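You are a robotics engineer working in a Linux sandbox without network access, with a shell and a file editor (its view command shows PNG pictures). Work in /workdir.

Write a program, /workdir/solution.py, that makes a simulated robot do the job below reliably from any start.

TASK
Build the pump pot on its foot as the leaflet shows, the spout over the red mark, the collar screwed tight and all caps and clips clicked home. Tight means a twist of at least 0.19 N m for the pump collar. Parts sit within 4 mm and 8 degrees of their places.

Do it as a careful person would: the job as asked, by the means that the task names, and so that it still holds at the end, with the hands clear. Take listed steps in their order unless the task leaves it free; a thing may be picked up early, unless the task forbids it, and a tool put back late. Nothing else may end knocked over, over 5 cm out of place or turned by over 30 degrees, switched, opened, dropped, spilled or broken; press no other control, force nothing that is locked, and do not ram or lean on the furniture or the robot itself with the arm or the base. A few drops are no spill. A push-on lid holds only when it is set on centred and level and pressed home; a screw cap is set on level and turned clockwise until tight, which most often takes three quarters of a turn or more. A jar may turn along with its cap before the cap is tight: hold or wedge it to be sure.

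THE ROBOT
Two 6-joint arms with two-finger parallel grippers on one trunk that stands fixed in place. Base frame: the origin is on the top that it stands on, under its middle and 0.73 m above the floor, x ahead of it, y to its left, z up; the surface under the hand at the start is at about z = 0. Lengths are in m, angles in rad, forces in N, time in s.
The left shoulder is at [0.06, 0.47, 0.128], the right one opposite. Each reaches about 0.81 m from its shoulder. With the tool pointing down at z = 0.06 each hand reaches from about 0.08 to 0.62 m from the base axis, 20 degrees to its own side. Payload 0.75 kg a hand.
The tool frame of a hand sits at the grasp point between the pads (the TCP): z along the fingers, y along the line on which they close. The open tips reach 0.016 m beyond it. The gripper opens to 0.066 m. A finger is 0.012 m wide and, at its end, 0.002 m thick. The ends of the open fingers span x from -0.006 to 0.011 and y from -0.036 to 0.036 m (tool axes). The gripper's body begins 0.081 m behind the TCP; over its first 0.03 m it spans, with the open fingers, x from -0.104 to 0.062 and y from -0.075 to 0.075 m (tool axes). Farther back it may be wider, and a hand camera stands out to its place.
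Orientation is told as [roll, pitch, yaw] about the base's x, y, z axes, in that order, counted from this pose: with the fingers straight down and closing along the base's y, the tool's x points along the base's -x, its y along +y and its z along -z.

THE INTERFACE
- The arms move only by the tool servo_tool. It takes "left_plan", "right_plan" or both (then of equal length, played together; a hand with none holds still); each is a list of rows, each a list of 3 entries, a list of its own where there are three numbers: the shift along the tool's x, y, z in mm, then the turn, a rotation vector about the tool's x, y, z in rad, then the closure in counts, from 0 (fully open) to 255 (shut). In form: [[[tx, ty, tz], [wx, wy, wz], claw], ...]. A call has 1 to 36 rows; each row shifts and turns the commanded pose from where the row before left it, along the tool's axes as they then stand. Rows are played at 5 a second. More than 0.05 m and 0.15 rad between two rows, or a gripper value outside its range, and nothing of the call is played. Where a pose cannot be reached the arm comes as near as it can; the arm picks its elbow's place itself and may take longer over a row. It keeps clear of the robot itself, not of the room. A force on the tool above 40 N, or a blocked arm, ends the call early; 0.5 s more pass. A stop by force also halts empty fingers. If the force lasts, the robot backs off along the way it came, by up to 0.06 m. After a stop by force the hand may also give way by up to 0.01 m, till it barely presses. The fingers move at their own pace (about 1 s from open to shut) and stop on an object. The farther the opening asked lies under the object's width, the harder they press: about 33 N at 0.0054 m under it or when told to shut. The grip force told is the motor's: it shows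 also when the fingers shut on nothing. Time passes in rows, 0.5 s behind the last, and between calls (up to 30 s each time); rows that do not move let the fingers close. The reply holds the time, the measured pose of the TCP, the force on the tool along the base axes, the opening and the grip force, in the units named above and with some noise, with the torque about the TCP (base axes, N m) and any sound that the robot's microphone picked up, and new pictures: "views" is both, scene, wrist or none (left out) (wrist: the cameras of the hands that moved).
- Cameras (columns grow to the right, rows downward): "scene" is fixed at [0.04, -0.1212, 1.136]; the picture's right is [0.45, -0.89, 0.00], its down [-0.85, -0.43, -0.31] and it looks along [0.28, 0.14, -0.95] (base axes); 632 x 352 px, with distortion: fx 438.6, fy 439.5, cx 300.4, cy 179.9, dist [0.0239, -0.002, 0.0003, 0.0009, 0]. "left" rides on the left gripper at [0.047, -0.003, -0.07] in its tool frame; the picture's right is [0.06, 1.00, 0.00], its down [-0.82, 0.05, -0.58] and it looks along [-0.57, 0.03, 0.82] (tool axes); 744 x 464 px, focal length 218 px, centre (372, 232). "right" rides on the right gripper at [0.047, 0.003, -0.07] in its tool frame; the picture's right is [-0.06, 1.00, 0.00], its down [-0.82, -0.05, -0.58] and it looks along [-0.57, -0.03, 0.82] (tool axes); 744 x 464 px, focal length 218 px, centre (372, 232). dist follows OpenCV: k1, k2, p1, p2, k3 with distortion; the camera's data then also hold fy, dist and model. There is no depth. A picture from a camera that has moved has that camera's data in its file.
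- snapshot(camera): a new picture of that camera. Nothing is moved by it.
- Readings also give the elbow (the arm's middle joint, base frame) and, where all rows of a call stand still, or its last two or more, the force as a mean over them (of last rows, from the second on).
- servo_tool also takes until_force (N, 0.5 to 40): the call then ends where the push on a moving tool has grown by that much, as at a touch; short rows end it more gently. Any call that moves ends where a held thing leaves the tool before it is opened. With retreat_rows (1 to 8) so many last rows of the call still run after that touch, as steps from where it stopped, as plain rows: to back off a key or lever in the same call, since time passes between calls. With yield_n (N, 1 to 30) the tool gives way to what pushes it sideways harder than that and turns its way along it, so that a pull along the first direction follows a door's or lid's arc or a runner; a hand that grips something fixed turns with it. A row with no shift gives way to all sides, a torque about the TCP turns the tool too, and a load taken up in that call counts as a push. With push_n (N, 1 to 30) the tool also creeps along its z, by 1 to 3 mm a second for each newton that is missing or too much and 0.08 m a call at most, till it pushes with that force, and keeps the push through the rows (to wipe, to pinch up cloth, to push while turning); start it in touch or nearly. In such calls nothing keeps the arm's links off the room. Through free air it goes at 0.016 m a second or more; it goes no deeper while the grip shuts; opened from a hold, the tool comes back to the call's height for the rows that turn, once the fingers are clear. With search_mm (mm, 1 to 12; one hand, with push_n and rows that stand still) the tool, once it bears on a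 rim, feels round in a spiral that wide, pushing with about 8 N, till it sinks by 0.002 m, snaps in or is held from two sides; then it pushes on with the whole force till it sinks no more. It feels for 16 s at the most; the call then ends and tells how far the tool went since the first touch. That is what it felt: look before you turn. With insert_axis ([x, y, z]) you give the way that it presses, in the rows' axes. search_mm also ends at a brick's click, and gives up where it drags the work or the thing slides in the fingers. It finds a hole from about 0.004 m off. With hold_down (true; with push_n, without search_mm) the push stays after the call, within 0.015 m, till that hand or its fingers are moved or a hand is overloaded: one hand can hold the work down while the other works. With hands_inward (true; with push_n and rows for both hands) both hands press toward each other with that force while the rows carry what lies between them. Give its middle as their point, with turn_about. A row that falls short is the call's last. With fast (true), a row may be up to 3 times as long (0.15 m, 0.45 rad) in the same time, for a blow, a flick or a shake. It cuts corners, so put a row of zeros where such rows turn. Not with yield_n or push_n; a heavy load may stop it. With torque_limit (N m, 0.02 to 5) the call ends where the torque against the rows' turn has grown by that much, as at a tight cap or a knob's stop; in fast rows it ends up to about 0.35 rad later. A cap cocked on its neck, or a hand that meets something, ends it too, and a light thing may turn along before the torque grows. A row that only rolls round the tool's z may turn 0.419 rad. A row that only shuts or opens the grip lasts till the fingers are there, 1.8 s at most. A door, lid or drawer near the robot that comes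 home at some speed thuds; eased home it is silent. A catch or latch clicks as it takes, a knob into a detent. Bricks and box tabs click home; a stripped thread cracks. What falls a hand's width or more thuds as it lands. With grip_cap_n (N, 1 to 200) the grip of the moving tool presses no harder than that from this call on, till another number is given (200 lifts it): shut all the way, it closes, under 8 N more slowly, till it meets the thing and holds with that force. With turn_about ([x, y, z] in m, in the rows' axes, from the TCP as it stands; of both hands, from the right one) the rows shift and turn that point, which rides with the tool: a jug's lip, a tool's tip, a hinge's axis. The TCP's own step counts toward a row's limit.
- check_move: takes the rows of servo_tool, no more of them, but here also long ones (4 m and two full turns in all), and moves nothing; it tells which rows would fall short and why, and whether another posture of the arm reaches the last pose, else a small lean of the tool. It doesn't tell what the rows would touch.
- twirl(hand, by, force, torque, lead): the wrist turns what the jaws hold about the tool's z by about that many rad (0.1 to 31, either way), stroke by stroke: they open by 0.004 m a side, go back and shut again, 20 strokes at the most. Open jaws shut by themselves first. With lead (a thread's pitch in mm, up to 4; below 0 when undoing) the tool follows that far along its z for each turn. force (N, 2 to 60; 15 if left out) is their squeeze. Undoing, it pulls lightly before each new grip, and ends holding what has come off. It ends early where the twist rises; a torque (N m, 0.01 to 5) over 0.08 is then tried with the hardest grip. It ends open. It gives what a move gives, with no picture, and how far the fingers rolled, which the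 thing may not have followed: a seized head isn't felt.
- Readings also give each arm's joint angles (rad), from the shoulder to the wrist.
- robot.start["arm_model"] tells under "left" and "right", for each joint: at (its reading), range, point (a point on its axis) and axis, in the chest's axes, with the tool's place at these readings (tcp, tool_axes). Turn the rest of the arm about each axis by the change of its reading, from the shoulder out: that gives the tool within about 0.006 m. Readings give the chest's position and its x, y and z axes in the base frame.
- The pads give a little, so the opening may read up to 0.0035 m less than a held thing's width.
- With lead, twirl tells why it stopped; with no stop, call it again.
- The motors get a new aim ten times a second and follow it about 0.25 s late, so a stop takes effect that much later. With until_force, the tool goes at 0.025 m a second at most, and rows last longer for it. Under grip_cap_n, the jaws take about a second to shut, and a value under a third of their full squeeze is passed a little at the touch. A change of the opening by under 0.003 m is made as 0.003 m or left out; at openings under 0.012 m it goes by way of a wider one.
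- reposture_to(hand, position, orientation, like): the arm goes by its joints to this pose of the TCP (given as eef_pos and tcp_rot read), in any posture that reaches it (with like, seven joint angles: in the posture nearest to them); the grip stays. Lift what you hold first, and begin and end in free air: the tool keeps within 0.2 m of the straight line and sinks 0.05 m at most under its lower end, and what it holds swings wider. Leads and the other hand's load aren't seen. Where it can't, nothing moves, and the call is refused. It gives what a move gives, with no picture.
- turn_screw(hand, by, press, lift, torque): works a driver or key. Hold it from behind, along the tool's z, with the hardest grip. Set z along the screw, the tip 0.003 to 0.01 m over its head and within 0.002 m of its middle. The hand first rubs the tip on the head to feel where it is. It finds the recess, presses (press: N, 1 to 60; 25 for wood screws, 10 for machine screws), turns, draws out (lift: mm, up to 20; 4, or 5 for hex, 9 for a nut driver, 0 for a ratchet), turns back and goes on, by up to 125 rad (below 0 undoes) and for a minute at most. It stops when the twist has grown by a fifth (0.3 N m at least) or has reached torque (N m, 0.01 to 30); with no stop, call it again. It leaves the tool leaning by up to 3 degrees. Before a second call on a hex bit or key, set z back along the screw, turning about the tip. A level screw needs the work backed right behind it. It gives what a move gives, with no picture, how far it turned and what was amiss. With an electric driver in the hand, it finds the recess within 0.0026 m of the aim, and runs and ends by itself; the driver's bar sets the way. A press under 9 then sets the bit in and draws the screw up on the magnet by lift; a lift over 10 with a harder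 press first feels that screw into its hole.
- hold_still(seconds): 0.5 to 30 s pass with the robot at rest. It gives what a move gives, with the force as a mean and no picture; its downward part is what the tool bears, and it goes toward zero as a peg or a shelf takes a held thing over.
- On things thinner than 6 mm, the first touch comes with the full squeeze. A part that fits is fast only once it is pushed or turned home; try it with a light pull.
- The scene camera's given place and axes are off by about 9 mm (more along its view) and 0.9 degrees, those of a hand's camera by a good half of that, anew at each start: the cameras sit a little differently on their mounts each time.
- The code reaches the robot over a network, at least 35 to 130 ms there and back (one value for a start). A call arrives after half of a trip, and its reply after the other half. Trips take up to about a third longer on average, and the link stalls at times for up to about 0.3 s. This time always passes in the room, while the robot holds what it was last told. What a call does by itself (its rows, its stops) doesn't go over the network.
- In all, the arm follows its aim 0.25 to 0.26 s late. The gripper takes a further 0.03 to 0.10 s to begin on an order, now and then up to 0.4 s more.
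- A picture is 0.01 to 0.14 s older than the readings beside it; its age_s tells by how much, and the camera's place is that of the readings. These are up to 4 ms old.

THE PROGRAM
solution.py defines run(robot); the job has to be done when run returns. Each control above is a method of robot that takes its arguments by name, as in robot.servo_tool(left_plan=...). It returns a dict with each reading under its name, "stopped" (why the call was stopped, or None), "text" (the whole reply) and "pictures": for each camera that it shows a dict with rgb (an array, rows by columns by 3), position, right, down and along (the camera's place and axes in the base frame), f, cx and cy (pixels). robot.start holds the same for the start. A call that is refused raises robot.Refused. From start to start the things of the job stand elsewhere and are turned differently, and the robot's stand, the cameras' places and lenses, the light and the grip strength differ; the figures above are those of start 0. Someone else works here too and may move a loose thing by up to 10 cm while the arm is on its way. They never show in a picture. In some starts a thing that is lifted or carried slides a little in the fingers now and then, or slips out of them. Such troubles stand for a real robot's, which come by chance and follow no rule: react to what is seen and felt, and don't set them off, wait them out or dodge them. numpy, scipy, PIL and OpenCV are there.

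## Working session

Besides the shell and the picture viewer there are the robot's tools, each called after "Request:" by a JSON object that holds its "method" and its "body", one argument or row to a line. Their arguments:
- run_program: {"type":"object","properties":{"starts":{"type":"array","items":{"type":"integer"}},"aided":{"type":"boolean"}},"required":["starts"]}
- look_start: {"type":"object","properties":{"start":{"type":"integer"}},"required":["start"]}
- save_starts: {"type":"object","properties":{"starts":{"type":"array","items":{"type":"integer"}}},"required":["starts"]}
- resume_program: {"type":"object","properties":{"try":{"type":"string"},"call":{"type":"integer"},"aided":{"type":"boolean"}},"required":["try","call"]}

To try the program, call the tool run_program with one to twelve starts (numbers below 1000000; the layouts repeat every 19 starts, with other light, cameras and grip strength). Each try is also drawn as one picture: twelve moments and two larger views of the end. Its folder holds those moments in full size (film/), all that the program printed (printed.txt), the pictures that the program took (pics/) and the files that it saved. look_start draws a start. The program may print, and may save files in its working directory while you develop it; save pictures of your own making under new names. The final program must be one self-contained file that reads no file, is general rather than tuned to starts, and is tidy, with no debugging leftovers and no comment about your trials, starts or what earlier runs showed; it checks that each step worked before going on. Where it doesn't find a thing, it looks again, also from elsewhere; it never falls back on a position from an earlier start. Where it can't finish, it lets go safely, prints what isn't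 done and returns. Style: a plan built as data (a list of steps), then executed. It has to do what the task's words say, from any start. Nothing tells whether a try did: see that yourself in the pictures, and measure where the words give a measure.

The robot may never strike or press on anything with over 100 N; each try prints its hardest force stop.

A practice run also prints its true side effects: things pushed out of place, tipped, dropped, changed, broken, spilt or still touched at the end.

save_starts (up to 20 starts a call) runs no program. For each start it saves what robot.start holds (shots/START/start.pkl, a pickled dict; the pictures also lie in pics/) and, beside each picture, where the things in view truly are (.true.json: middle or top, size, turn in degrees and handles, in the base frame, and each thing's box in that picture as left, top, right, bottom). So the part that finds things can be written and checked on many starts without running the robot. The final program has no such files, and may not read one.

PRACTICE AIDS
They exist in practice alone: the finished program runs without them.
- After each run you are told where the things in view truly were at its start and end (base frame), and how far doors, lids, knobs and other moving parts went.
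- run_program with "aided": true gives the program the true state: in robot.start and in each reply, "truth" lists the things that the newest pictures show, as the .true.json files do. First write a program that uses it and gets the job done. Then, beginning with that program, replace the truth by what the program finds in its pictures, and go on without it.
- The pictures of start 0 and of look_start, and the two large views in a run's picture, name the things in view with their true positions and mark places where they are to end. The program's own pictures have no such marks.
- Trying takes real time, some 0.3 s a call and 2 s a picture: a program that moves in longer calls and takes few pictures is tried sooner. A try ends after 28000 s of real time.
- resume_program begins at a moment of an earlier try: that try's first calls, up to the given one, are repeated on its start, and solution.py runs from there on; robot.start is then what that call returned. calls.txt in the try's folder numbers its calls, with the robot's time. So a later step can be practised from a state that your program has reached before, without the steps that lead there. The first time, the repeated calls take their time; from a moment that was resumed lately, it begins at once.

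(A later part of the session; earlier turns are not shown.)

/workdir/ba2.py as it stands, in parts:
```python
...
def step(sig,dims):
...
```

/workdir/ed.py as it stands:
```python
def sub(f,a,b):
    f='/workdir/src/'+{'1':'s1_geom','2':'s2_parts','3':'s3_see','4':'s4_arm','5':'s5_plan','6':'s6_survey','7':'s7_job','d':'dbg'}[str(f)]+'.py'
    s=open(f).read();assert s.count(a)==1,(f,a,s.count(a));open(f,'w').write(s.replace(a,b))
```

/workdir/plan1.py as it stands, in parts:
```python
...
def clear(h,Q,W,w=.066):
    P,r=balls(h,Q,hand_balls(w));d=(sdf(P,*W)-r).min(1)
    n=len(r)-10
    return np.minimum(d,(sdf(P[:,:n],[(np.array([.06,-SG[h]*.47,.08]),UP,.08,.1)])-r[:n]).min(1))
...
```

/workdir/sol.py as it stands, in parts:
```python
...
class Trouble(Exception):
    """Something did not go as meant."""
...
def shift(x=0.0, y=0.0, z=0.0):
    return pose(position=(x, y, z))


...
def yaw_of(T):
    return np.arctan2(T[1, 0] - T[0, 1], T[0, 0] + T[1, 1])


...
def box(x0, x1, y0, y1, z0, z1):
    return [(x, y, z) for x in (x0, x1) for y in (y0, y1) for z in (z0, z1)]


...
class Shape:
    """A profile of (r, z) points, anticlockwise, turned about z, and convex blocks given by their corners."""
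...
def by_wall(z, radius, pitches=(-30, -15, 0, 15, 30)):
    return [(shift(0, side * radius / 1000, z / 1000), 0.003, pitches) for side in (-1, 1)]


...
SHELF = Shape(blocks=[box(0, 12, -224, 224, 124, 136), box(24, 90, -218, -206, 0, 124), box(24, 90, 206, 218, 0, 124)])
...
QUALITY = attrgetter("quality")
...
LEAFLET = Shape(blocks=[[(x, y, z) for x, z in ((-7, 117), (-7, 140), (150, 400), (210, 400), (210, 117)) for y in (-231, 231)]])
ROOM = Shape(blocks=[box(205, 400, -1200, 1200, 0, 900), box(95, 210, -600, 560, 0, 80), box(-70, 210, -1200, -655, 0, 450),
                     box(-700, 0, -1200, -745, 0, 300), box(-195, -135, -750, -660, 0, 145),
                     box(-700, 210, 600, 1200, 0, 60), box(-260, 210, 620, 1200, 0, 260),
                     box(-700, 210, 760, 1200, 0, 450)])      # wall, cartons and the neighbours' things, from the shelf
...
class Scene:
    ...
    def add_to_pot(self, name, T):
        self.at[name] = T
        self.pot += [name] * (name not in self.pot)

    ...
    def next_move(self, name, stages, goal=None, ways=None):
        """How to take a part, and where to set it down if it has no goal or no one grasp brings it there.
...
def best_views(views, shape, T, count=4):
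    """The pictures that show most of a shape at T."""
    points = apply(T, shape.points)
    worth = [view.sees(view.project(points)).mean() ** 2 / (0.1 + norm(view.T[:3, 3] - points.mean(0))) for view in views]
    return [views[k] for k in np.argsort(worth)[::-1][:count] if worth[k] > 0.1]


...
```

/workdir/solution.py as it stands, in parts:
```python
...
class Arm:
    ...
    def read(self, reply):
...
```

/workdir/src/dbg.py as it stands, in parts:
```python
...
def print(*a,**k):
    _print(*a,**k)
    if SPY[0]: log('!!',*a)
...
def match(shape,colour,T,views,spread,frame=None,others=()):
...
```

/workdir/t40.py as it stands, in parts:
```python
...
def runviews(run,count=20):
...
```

View /workdir/v/a.png

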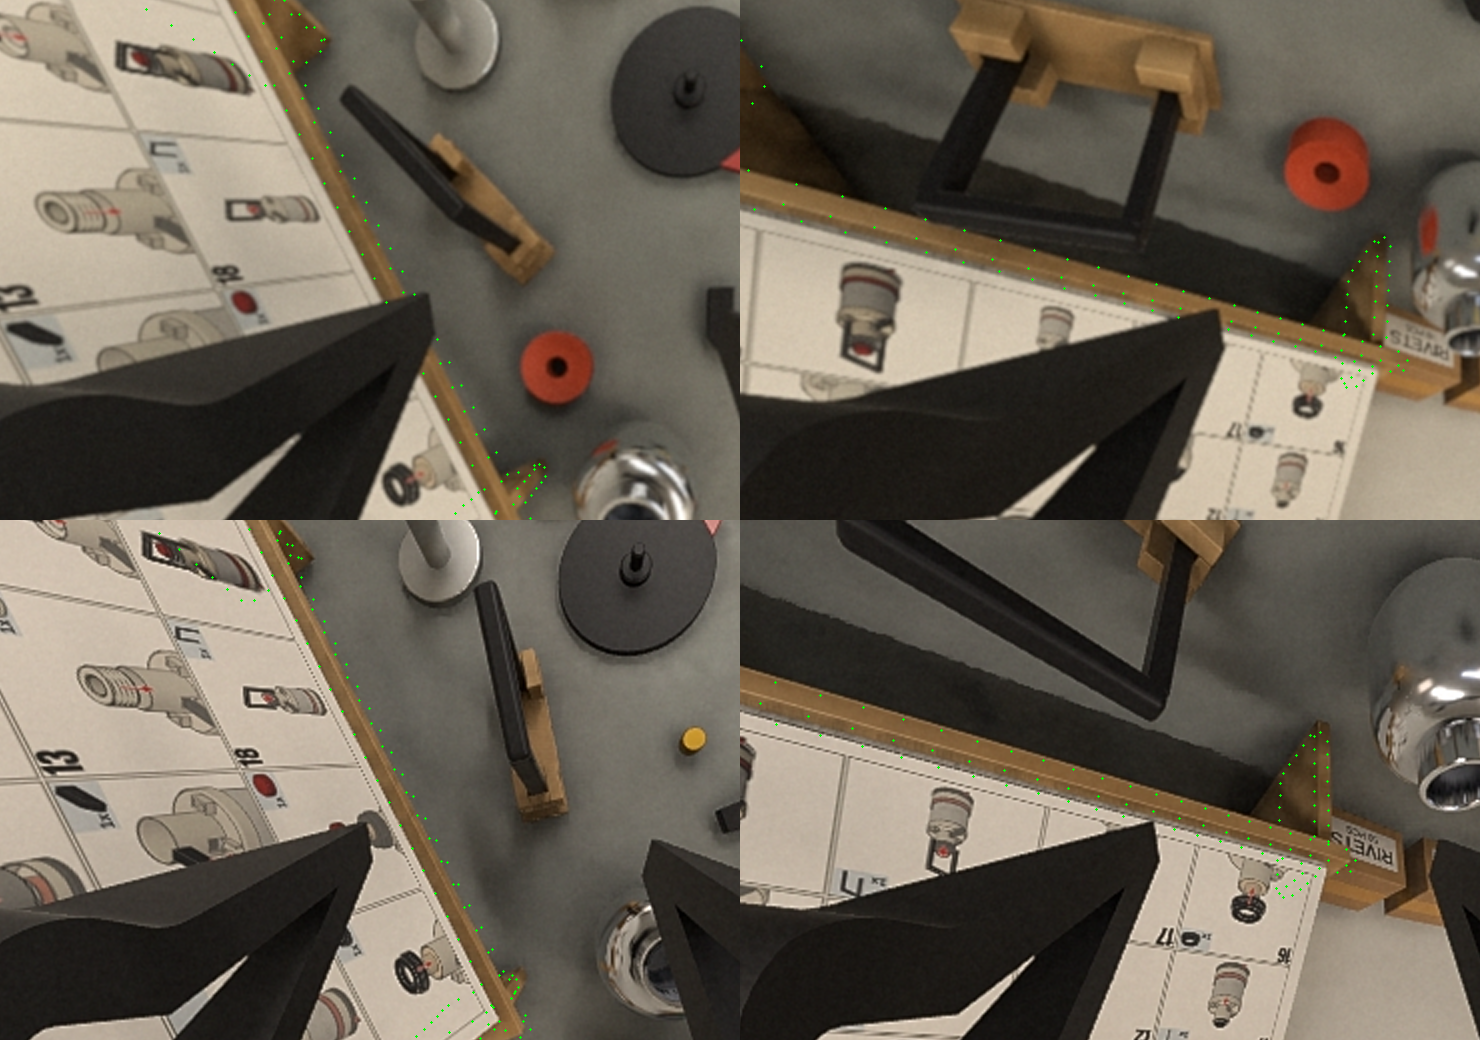

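```bash
cd /workdir && cat > t42.py <<'E'
from t40 import *
R=sorted(glob.glob('runs/03[568]_*/ck_0.pkl'),key=lambda f:int(f.split('start')[1].split('/')[0])%19)
for f in R[int(sys.argv[1])::2]:
    r=f[:-9];sc,V=runviews(r);T=sc.at['shelf'];B=best_views(V,SHELF,T,6);t=time.time()
    F=sorted([match(SHELF,'wood',shift(x=dx)@T,B,[.001,.001,.02,.0015,.005,.0003]) for dx in np.arange(-.024,.0121,.003)],key=QUALITY)[::-1]
    o=[f for f in F if abs(f.T[0,3]-F[0].T[0,3])>.004]
    print('%02d'%(int(r.split('start')[1])%19),r[5:],T[:2,3]*1e3,'->',F[0].T[:2,3]*1e3,'%.1f'%np.degrees(yaw_of(F[0].T)),'q%.2f'%F[0].quality,'| %.1f q%.2f'%(o[0].T[0,3]*1e3,o[0].quality),'%.0fs'%(time.time()-t),flush=True)
E
export OMP_NUM_THREADS=1; (python t42.py 0 > o0.txt &  python t42.py 1 > o1.txt; wait); sleep 3; sort o0.txt o1.txt
```

```text
00 035_start19 [471.4  62.3] -> [472.5  61.2] 0.3 q0.30 | 478.3 q0.27 2s
00 036_start38 [472.3  61.4] -> [477.2  62.6] 0.2 q0.32 | 471.8 q0.29 2s
00 038_start0 [492.3  60.3] -> [480.   62.1] 0.5 q0.32 | 475.4 q0.29 2s
01 036_start20 [530.3  62.2] -> [530.9  60.6] 0.3 q0.21 | 526.1 q0.21 2s
01 038_start1 [530.   62.1] -> [530.9  61.3] 0.2 q0.27 | 536.0 q0.27 2s
02 035_start21 [474.    9.3] -> [479.    9.2] -0.5 q0.30 | 473.8 q0.25 2s
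02 038_start2 [481.1   9.4] -> [479.7   8.6] -0.3 q0.28 | 493.5 q0.20 2s
03 035_start22 [523.2  60.1] -> [529.3  62.7] -1.3 q0.28 | 523.1 q0.25 2s
03 038_start3 [523.1  59.9] -> [529.1  61.3] 0.6 q0.37 | 522.7 q0.32 2s
04 036_start23 [538.7  63.9] -> [524.9  59.8] 0.2 q0.29 | 530.2 q0.21 3s
04 038_start4 [524.2  55.8] -> [528.6  60.8] -0.8 q0.29 | 522.6 q0.26 2s
05 036_start24 [524.5  57.6] -> [527.8  63.5] -1.4 q0.39 | 533.1 q0.39 2s
05 038_start5 [538.4  59.9] -> [527.3  63.9] -1.3 q0.37 | 535.5 q0.29 2s
06 035_start25 [527.5  55.7] -> [529.2  55.1] -0.3 q0.36 | 525.1 q0.32 2s
06 038_start6 [529.2  56.1] -> [531.   56.1] -1.1 q0.28 | 525.0 q0.23 2s
07 035_start26 [523.8 159.4] -> [524.2 159.1] 0.4 q0.31 | 531.4 q0.26 3s
07 036_start45 [523.1 159.1] -> [522.5 160. ] 0.2 q0.29 | 528.2 q0.28 3s
07 038_start7 [522.3 159.7] -> [522.8 160.3] 0.4 q0.31 | 530.3 q0.30 3s
08 036_start27 [535.1 -36.3] -> [539.7 -36. ] 0.4 q0.33 | 535.1 q0.32 3s
08 038_start8 [535.2 -36.8] -> [534.7 -37.6] 0.3 q0.36 | 539.0 q0.35 3s
09 035_start28 [488.3 108. ] -> [486.4 107.1] -0.7 q0.33 | 492.5 q0.30 3s
09 038_start9 [487.9  96.7] -> [487.6 103.9] -0.2 q0.31 | 492.0 q0.28 3s
10 035_start29 [533.4   4.6] -> [530.6   6.6] -2.0 q0.34 | 524.5 q0.28 2s
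11 035_start30 [526.4 -43.5] -> [526.2 -43.7] -0.2 q0.37 | 533.2 q0.32 2s
12 036_start31 [527.1  63.6] -> [528.4  63.8] 0.4 q0.33 | 524.2 q0.32 3s
13 035_start32 [524.7 -36.5] -> [525.2 -36.9] 0.3 q0.40 | 529.4 q0.35 2s
13 036_start32 [524.9 -36.2] -> [525.5 -36.5] 0.2 q0.39 | 529.8 q0.33 3s
14 036_start33 [521.1  54.2] -> [531.9  56.5] -0.2 q0.38 | 524.9 q0.38 2s
14 038_start14 [526.5  57.6] -> [533.8  56.5] -0.1 q0.39 | 526.4 q0.33 3s
14 038_start33 [520.2  54.3] -> [524.6  56.4] 0.2 q0.37 | 529.5 q0.37 2s
15 035_start34 [526.1 -44.2] -> [526.1 -45.9] -0.1 q0.37 | 533.0 q0.30 2s
15 036_start53 [526.5 -46.5] -> [529.9 -46.1] 0.4 q0.41 | 536.0 q0.32 2s
16 035_start35 [528.5  67.6] -> [528.   67.9] 0.8 q0.29 | 532.2 q0.27 2s
17 035_start36 [525.1  62.2] -> [525.6  61.5] -0.3 q0.35 | 532.7 q0.31 2s
17 036_start36 [525.   61.2] -> [525.6  61.1] -0.1 q0.35 | 531.9 q0.31 2s
18 036_start37 [523.3 -48. ] -> [521.8 -48.3] -0.4 q0.35 | 528.6 q0.31 2s
```

```bash
cd /workdir && cat > t43.py <<'E'
from t40 import *
R=['038_start0','038_start1','038_start3','036_start23','036_start24','038_start7','036_start27','036_start33','035_start34','036_start37'][int(sys.argv[1])::2]
D=[(r,)+runviews('runs/'+r) for r in R]
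for d,lo,top in ((12,124,136),(16,124,136),(18,124,136),(20,124,136),(18,120,136),(18,128,136),(18,120,132),(18,128,140),(6,124,136)):
    S=Shape(blocks=[box(0, d, -224, 224, lo, top), box(24, 90, -218, -206, 0, lo), box(24, 90, 206, 218, 0, lo)]);out=[]
    for r,sc,V in D:
        T=sc.at['shelf'];B=best_views(V,SHELF,T,6)
        F=sorted([match(S,'wood',shift(x=dx)@T,B,[.001,.001,.02,.0015,.005,.0003]) for dx in np.arange(-.024,.0121,.003)],key=QUALITY)[::-1]
        o=[f for f in F if abs(f.T[0,3]-F[0].T[0,3])>.004];out.append('%.0f q%.2f/%.2f'%(F[0].T[0,3]*1e3,F[0].quality,o[0].quality))
    print(d,lo,top,*out,flush=True)
E
export OMP_NUM_THREADS=1; (python t43.py 0 > o0.txt &  python t43.py 1 > o1.txt; wait); sleep 8; cat o0.txt o1.txt
```

```text
12 124 136 480 q0.32/0.29 529 q0.37/0.32 533 q0.39/0.38 540 q0.32/0.32 527 q0.37/0.30
16 124 136 477 q0.29/0.25 525 q0.36/0.33 533 q0.38/0.37 535 q0.32/0.32 525 q0.34/0.31
18 124 136 476 q0.27/0.26 524 q0.34/0.32 533 q0.37/0.35 542 q0.31/0.28 533 q0.32/0.29
20 124 136 486 q0.25/0.25 529 q0.31/0.31 533 q0.36/0.33 542 q0.31/0.26 533 q0.33/0.30
18 120 136 485 q0.30/0.23 530 q0.32/0.29 533 q0.38/0.30 542 q0.32/0.26 533 q0.35/0.23
18 128 136 486 q0.30/0.27 522 q0.33/0.30 531 q0.36/0.33 540 q0.29/0.26 522 q0.28/0.28
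18 120 132 483 q0.30/0.25 531 q0.39/0.34 533 q0.39/0.34 542 q0.35/0.27 533 q0.37/0.21
18 128 140 484 q0.26/0.24 526 q0.32/0.28 531 q0.35/0.30 538 q0.29/0.24 525 q0.29/0.29
6 124 136 479 q0.34/0.32 529 q0.38/0.37 527 q0.44/0.43 542 q0.37/0.36 526 q0.42/0.40
12 124 136 531 q0.27/0.27 525 q0.29/0.20 523 q0.31/0.30 532 q0.38/0.38 522 q0.35/0.31
16 124 136 531 q0.28/0.26 523 q0.26/0.24 530 q0.29/0.27 525 q0.41/0.38 529 q0.32/0.30
18 124 136 531 q0.27/0.26 526 q0.23/0.22 526 q0.29/0.24 525 q0.41/0.38 529 q0.32/0.30
20 124 136 531 q0.27/0.25 530 q0.22/0.19 530 q0.27/0.27 525 q0.40/0.36 529 q0.32/0.30
18 120 136 530 q0.26/0.26 532 q0.26/0.19 530 q0.29/0.23 532 q0.41/0.32 529 q0.33/0.24
18 128 136 535 q0.27/0.24 520 q0.22/0.22 528 q0.28/0.27 532 q0.39/0.37 527 q0.30/0.27
18 120 132 539 q0.31/0.26 532 q0.30/0.23 531 q0.33/0.26 532 q0.49/0.35 531 q0.36/0.28
18 128 140 534 q0.23/0.21 527 q0.23/0.20 525 q0.28/0.23 535 q0.35/0.31 526 q0.28/0.27
6 124 136 531 q0.34/0.29 531 q0.31/0.28 529 q0.35/0.34 525 q0.40/0.37 522 q0.42/0.37
```

```bash
cd /workdir && grep -n "neck seal\"\|trim band\": " src_bak4/s2_parts.py && python - <<'E'
from ed import sub
sub(5,"""LEAFLET = Shape(blocks=[[(x, y, z) for x, z in ((-7, 117), (-7, 140), (150, 400), (210, 400), (210, 117)) for y in (-231, 231)]])""",
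"""LEAFLET = Shape(blocks=[[(x, y, z) for x, z in ((8, 121), (8, 138), (159, 400), (210, 400), (210, 121)) for y in (-228, 228)],
                        box(-3, 10, -228, 228, 121, 138)])""")
sub(6,"""        scene.at["shelf"], scene.room = shelf.T, [(ROOM, shelf.T), (LEAFLET, shelf.T)]
""","""        fits = [match(SHELF, "wood", shift(x=x) @ shelf.T, best_views(views, SHELF, shelf.T, 6), ALONG_SHELF)
                for x in np.arange(-0.024, 0.013, 0.003)]      # its lip has several edges: the nearest good fit counts
        T = min((one.T for one in fits if one.quality >= 0.85 * max(map(QUALITY, fits))), key=lambda T: T[0, 3])
        scene.at["shelf"], scene.room = T, [(ROOM, T), (LEAFLET, T)]
""")
sub(6,"""ON_POT = np.array(""","""ALONG_SHELF = np.array([0.001, 0.001, 0.02, 0.0015, 0.005, 0.0003])
ON_POT = np.array(""")
sub(2,"""by_wall(9, 25.1, (-15, -7, 0, 7, 15))),""","""by_wall(9, 25.1, (-15, -7, 0, 7, 15)),
                      weak_pinches=by_wall(8, 25.1, (-30, 30))),""")
sub(5,"""        if not np.isfinite(cost):
            self.slack += 0.002
            raise Trouble(f"no hand can take the {name}")
        return hold, stop""","""        if np.isfinite(cost):
            return hold, stop
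        self.slack += 0.002
        if self.slack > 0.005:
            raise Trouble(f"no hand can take the {name}")
        stages.clear()
        return self.next_move(name, stages, goal, ways)""")
E
cat src/s[0-9]*.py src/dbg.py > sol.py; cat t.py; export OMP_NUM_THREADS=1; (timeout 500 python kin.py 6 10 9 8 > kinA.txt 2>&1 & timeout 500 python kin.py 12 17 18 4 > kinB.txt 2>&1; wait);  grep -v "OK  f0" kinA.txt kinB.txt | cut -c1-200; grep -h " 19 handle\|^10 9\|^4 11" kinA.txt kinB.txt
```

```text
118:    "trim band": Part(Shape(hoop(55, 58.3, 16)), "red", by_wall(13.5, 56.6, 15)),
119:    "neck seal": Part(Shape(hoop(22.4, 27.8, 8)), "blue", by_wall(7.5, 25.1, 15)),
from sv import *
import sol
_find=Eyes.find;Q={}
def find(s,name,*a,**k):
    r=_find(s,name,*a,**k);Q[name]=r;return r
Eyes.find=find
_cal=sol.calibrate
def cal(arms,S,blur):
    r=_cal(arms,S,blur);res=[]
    for v,name,p,px in S:
        if name:
            T=v.arm.tool(v.q)@v.arm.lens();l=apply(inv(T),np.r_[r[name],p[2]]);res.append(norm(l[:2]/l[2]-(px-v.centre)/v.f)*l[2])
    print('  cal',blur,len(res),np.percentile(res,[50,90,100])*1e3);return r
sol.calibrate=cal
for n in map(int,sys.argv[1:]):
    job,V,tr=load(n);sc=job.scene;print('==',n);t0=time.time();job.eyes.survey(V);ims=[]
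    N=[k for k in ROUND if k in tr and k in sc.at and k!='foot'];A=np.array([sc.at[k][:2,3] for k in N]);B=np.array([tr[k]['centre'][:2] for k in N])
    za,zb=(A-A.mean(0))@[1,1j],(B-B.mean(0))@[1,1j];rot=(za.conj()@zb)/(za.conj()@za);print('  frame',(A.mean(0)-B.mean(0))*1e3,'rot %.2f scale %.4f'%(np.degrees(np.angle(rot)),abs(rot)),'%.0fs'%(time.time()-t0),sc.doubts);rot/=abs(rot)
    for name,f in Q.items():
        sh=PARTS[name].shape;T=sc.at.get(name,f.T);mid=apply(T,sh.middle)
        e=abs((mid[:2]-A.mean(0))@[1,1j]*rot-(np.array(tr[name]['centre'][:2])-B.mean(0))@[1,1j])*1e3 if name in tr else -1
        dy=np.degrees(wrap(yaw_of(T)+np.angle(rot)-np.radians(tr[name]['yaw']))) if name in tr and PARTS[name].key else 0
        print('%2d %-14s'%(n,name),'%s e%5.1f'%('BAD' if e>3 or abs(dy)>3 or f.quality<(.25 if name=='shelf' else .42) else '   ',e),'m%.2f c%.2f n%d'%(f.match,f.colour,f.count),mid*1e3,'tilt %.0f dy %.1f'%(np.degrees(tilt_of(T)),dy))
        ims.append(overlay((best_views(V,sh,T)+V)[0],sh,[T],n=148))
    sheet(ims,10,'v/d%d.png'%n);pickle.dump((sc.at,[a.errors for a in sc.arms],[a.table for a in sc.arms]),open('v/scene%d.pkl'%n,'wb'))
6 19 handle       OK  f0 ['r 4.1 p50', 'watch d224 slant 99'] gap 17 t1163 cpu 1.2
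10 9 neck seal    OK  f0 ['r 2.2 p30', 'l 1.8 p15'] gap 10 t484 cpu 5.3
10 19 handle       OK  f0 ['l 2.9 p35', 'watch d227 slant 96'] gap 22 t1216 cpu 1.5
9 19 handle       OK  f0 ['l 1.5 p20', 'watch d207 slant 40'] gap 21 t1258 cpu 2.8
8 19 handle       OK  f0 ['r 4.1 p50', 'watch d274 slant 94'] gap 13 t1272 cpu 1.2
12 19 handle       OK  f0 ['l 6.1 p25', 'watch d221 slant 86'] gap 16 t1231 cpu 0.9
17 19 handle       OK  f0 ['l 2.0 p40', 'watch d234 slant 52'] gap 14 t1222 cpu 3.1
18 19 handle       OK  f0 ['r 1.8 p30', 'watch d248 slant 83'] gap 21 t1190 cpu 2.1
4 11 riser tube   OK  f0 ['r 4.1 p90', 'l 2.1 p45'] gap 13 t558 cpu 8.7
4 19 handle       OK  f0 ['l 2.4 p45', 'watch d223 slant 84'] gap 18 t1243 cpu 1.4
```

```bash
cd /workdir && python - <<'E'
from ed import sub
sub('d',"""            print('FALSE ALARM',e);s.scene.add_to_pot(step.part,G);s.scene.doubts.discard(step.part)
        else: raise""","""            print('FALSE ALARM',e)
        raise""")
E
cat src/s[0-9]*.py src/dbg.py > sol.py; export OMP_NUM_THREADS=1; (python t.py 0 12 > o0.txt & python t.py 4 6 > o1.txt; wait); grep -h "shelf\|BAD\|frame\|Error" o0.txt o1.txt; ./mk m1.py; tail -3 solution.py; rm -f STOP; df -h /workdir | tail -1
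```

```text
  frame [-1.5 -1.4] rot -0.35 scale 0.9989 39s set()
 0 shelf              e -1.0 m0.50 c0.53 n1200 [515.3  62.8  68.6] tilt 1 dy 0.0
  frame [0.3 3.1] rot -0.12 scale 0.9996 45s set()
12 shelf          BAD e -1.0 m0.38 c0.45 n946 [566.5   8.3  68.4] tilt 0 dy 0.0
  frame [-1.8 -1.3] rot 0.18 scale 0.9996 39s set()
 4 shelf          BAD e -1.0 m0.43 c0.50 n1168 [564.2  56.8  68.7] tilt 1 dy 0.0
  frame [-0.5 -4.1] rot 0.36 scale 0.9994 45s set()
 6 shelf              e -1.0 m0.52 c0.65 n1171 [572.8  55.7  68.1] tilt 0 dy 0.0

def run(robot):
    devrun(robot)
/dev/vda        252G  9.8G   72G  13% /
```

```bash
cd /workdir && python - <<'E'
from ed import sub
sub(6,"""        fits = [match(SHELF, "wood", shift(x=x) @ shelf.T, best_views(views, SHELF, shelf.T, 6), ALONG_SHELF)
                for x in np.arange(-0.024, 0.013, 0.003)]      # its lip has several edges: the nearest good fit counts
        T = min((one.T for one in fits if one.quality >= 0.85 * max(map(QUALITY, fits))), key=lambda T: T[0, 3])
        scene.at["shelf"], scene.room = T, [(ROOM, T), (LEAFLET, T)]
""","""        scene.at["shelf"] = T = place_shelf(shelf.T, views)
        scene.room = [(ROOM, T), (LEAFLET, T)]
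""")
sub(6,"""        if shelf.quality < 0.15:""","""        if shelf.quality < 0.12:""")
sub(6,"""def groove_offset(view, T):""",'''def place_shelf(T, views):
    """The pose of the shelf, whose lip has several edges and looks alike all along; of good fits, the nearest."""
    views = best_views(views, SHELF, T, 8)
    forward = [shift(x=x) for x in np.arange(-0.024, 0.013, 0.003)]
    for moves in (forward, [shift(y=y) for y in np.arange(-0.096, 0.1, 0.008)], forward):
        fits = [match(SHELF, "wood", move @ T, views, ALONG_SHELF) for move in moves]
        best = max(fits, key=QUALITY)
        T = best.T
    return min((one.T for one in fits if one.quality >= 0.85 * best.quality), key=lambda near: near[0, 3])


def groove_offset(view, T):''')
E
cat src/s[0-9]*.py src/dbg.py > sol.py; cat > t42.py <<'E'
from t40 import *
R=sorted(glob.glob('runs/03[568]_*/ck_0.pkl'),key=lambda f:int(f.split('start')[1].split('/')[0])%19)
for k,f in enumerate(R[int(sys.argv[1])::2]):
    r=f[:-9];sc,V=runviews(r);T=sc.at['shelf'];t=time.time();A=place_shelf(shift(.01,.055*(-1)**k)@T,V)
    print('%02d'%(int(r.split('start')[1])%19),r[5:],T[:2,3]*1e3,'->',A[:3,3]*1e3,'%.1f'%np.degrees(yaw_of(A)),'%.0fs'%(time.time()-t),flush=True)
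E
export OMP_NUM_THREADS=1; (python t42.py 0 > o0.txt &  python t42.py 1 > o1.txt; wait); sleep 10; sort o0.txt o1.txt
```

```text
00 035_start19 [471.4  62.3] -> [472.1  61.1   0.9] 0.2 11s
00 036_start38 [472.3  61.4] -> [476.1  62.6  -0.1] 0.2 10s
00 038_start0 [492.3  60.3] -> [480.3  62.1  -1.9] 0.6 9s
01 036_start20 [530.3  62.2] -> [526.   59.2   0.1] 0.4 9s
01 038_start1 [530.   62.1] -> [524.9  57.9  -0.5] 0.5 8s
02 035_start21 [474.    9.3] -> [478.    8.1   0.2] -0.1 9s
02 038_start2 [481.1   9.4] -> [479.1   9.1  -0.7] -0.5 9s
03 035_start22 [523.2  60.1] -> [523.1  60.   -0.5] 0.5 8s
03 038_start3 [523.1  59.9] -> [525.9  65.1  -0.6] -0.6 8s
04 036_start23 [538.7  63.9] -> [521.8  59.4   0.8] -0.5 8s
04 038_start4 [524.2  55.8] -> [524.9  60.8  -0.2] -1.4 8s
05 036_start24 [524.5  57.6] -> [527.3  63.5  -0.4] -1.4 8s
05 038_start5 [538.4  59.9] -> [526.9  63.9  -0.2] -1.2 10s
06 035_start25 [527.5  55.7] -> [525.   54.8   0.2] -0.3 8s
06 038_start6 [529.2  56.1] -> [527.7  56.2  -0.6] -0.5 10s
07 035_start26 [523.8 159.4] -> [522.1 162.5   0.4] -0.4 10s
07 036_start45 [523.1 159.1] -> [522.3 159.2   0.1] 0.4 10s
07 038_start7 [522.3 159.7] -> [522.2 162.    0.4] 0.0 11s
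08 036_start27 [535.1 -36.3] -> [535.1 -37.4  -0.5] 0.3 10s
08 038_start8 [535.2 -36.8] -> [534.1 -37.3  -0.5] 0.4 10s
09 035_start28 [488.3 108. ] -> [485.9 114.9  -0.9] -0.9 13s
09 038_start9 [487.9  96.7] -> [487.4 106.3  -1. ] -0.2 11s
10 035_start29 [533.4   4.6] -> [528.1   6.   -1.3] -1.0 9s
11 035_start30 [526.4 -43.5] -> [525.4 -44.3   0.1] -0.0 9s
12 036_start31 [527.1  63.6] -> [523.9  62.6   0.1] 0.3 9s
13 035_start32 [524.7 -36.5] -> [524.8 -36.9   0.1] 0.3 8s
13 036_start32 [524.9 -36.2] -> [525.2 -36.6  -0.4] 0.2 9s
14 036_start33 [521.1  54.2] -> [521.3  55.    0.4] 0.1 9s
14 038_start14 [526.5  57.6] -> [526.3  56.6  -1. ] -0.3 8s
14 038_start33 [520.2  54.3] -> [520.2  55.1   0.9] 0.1 9s
15 035_start34 [526.1 -44.2] -> [526.3 -46.   -0.2] -0.2 8s
15 036_start53 [526.5 -46.5] -> [529.3 -45.7  -0.2] 0.2 8s
16 035_start35 [528.5  67.6] -> [523.5  67.    0.4] 0.7 9s
17 035_start36 [525.1  62.2] -> [525.2  61.7  -0.6] -0.4 9s
17 036_start36 [525.   61.2] -> [525.   61.3  -0.3] -0.2 9s
18 036_start37 [523.3 -48. ] -> [520.2 -48.5  -0.2] 0.1 9s
```

```bash
cd /workdir && ./mk m1.py && python -c "import ast;ast.parse(open('solution.py').read())" && cp -r src src_bak6
```

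```text
(no output)
```

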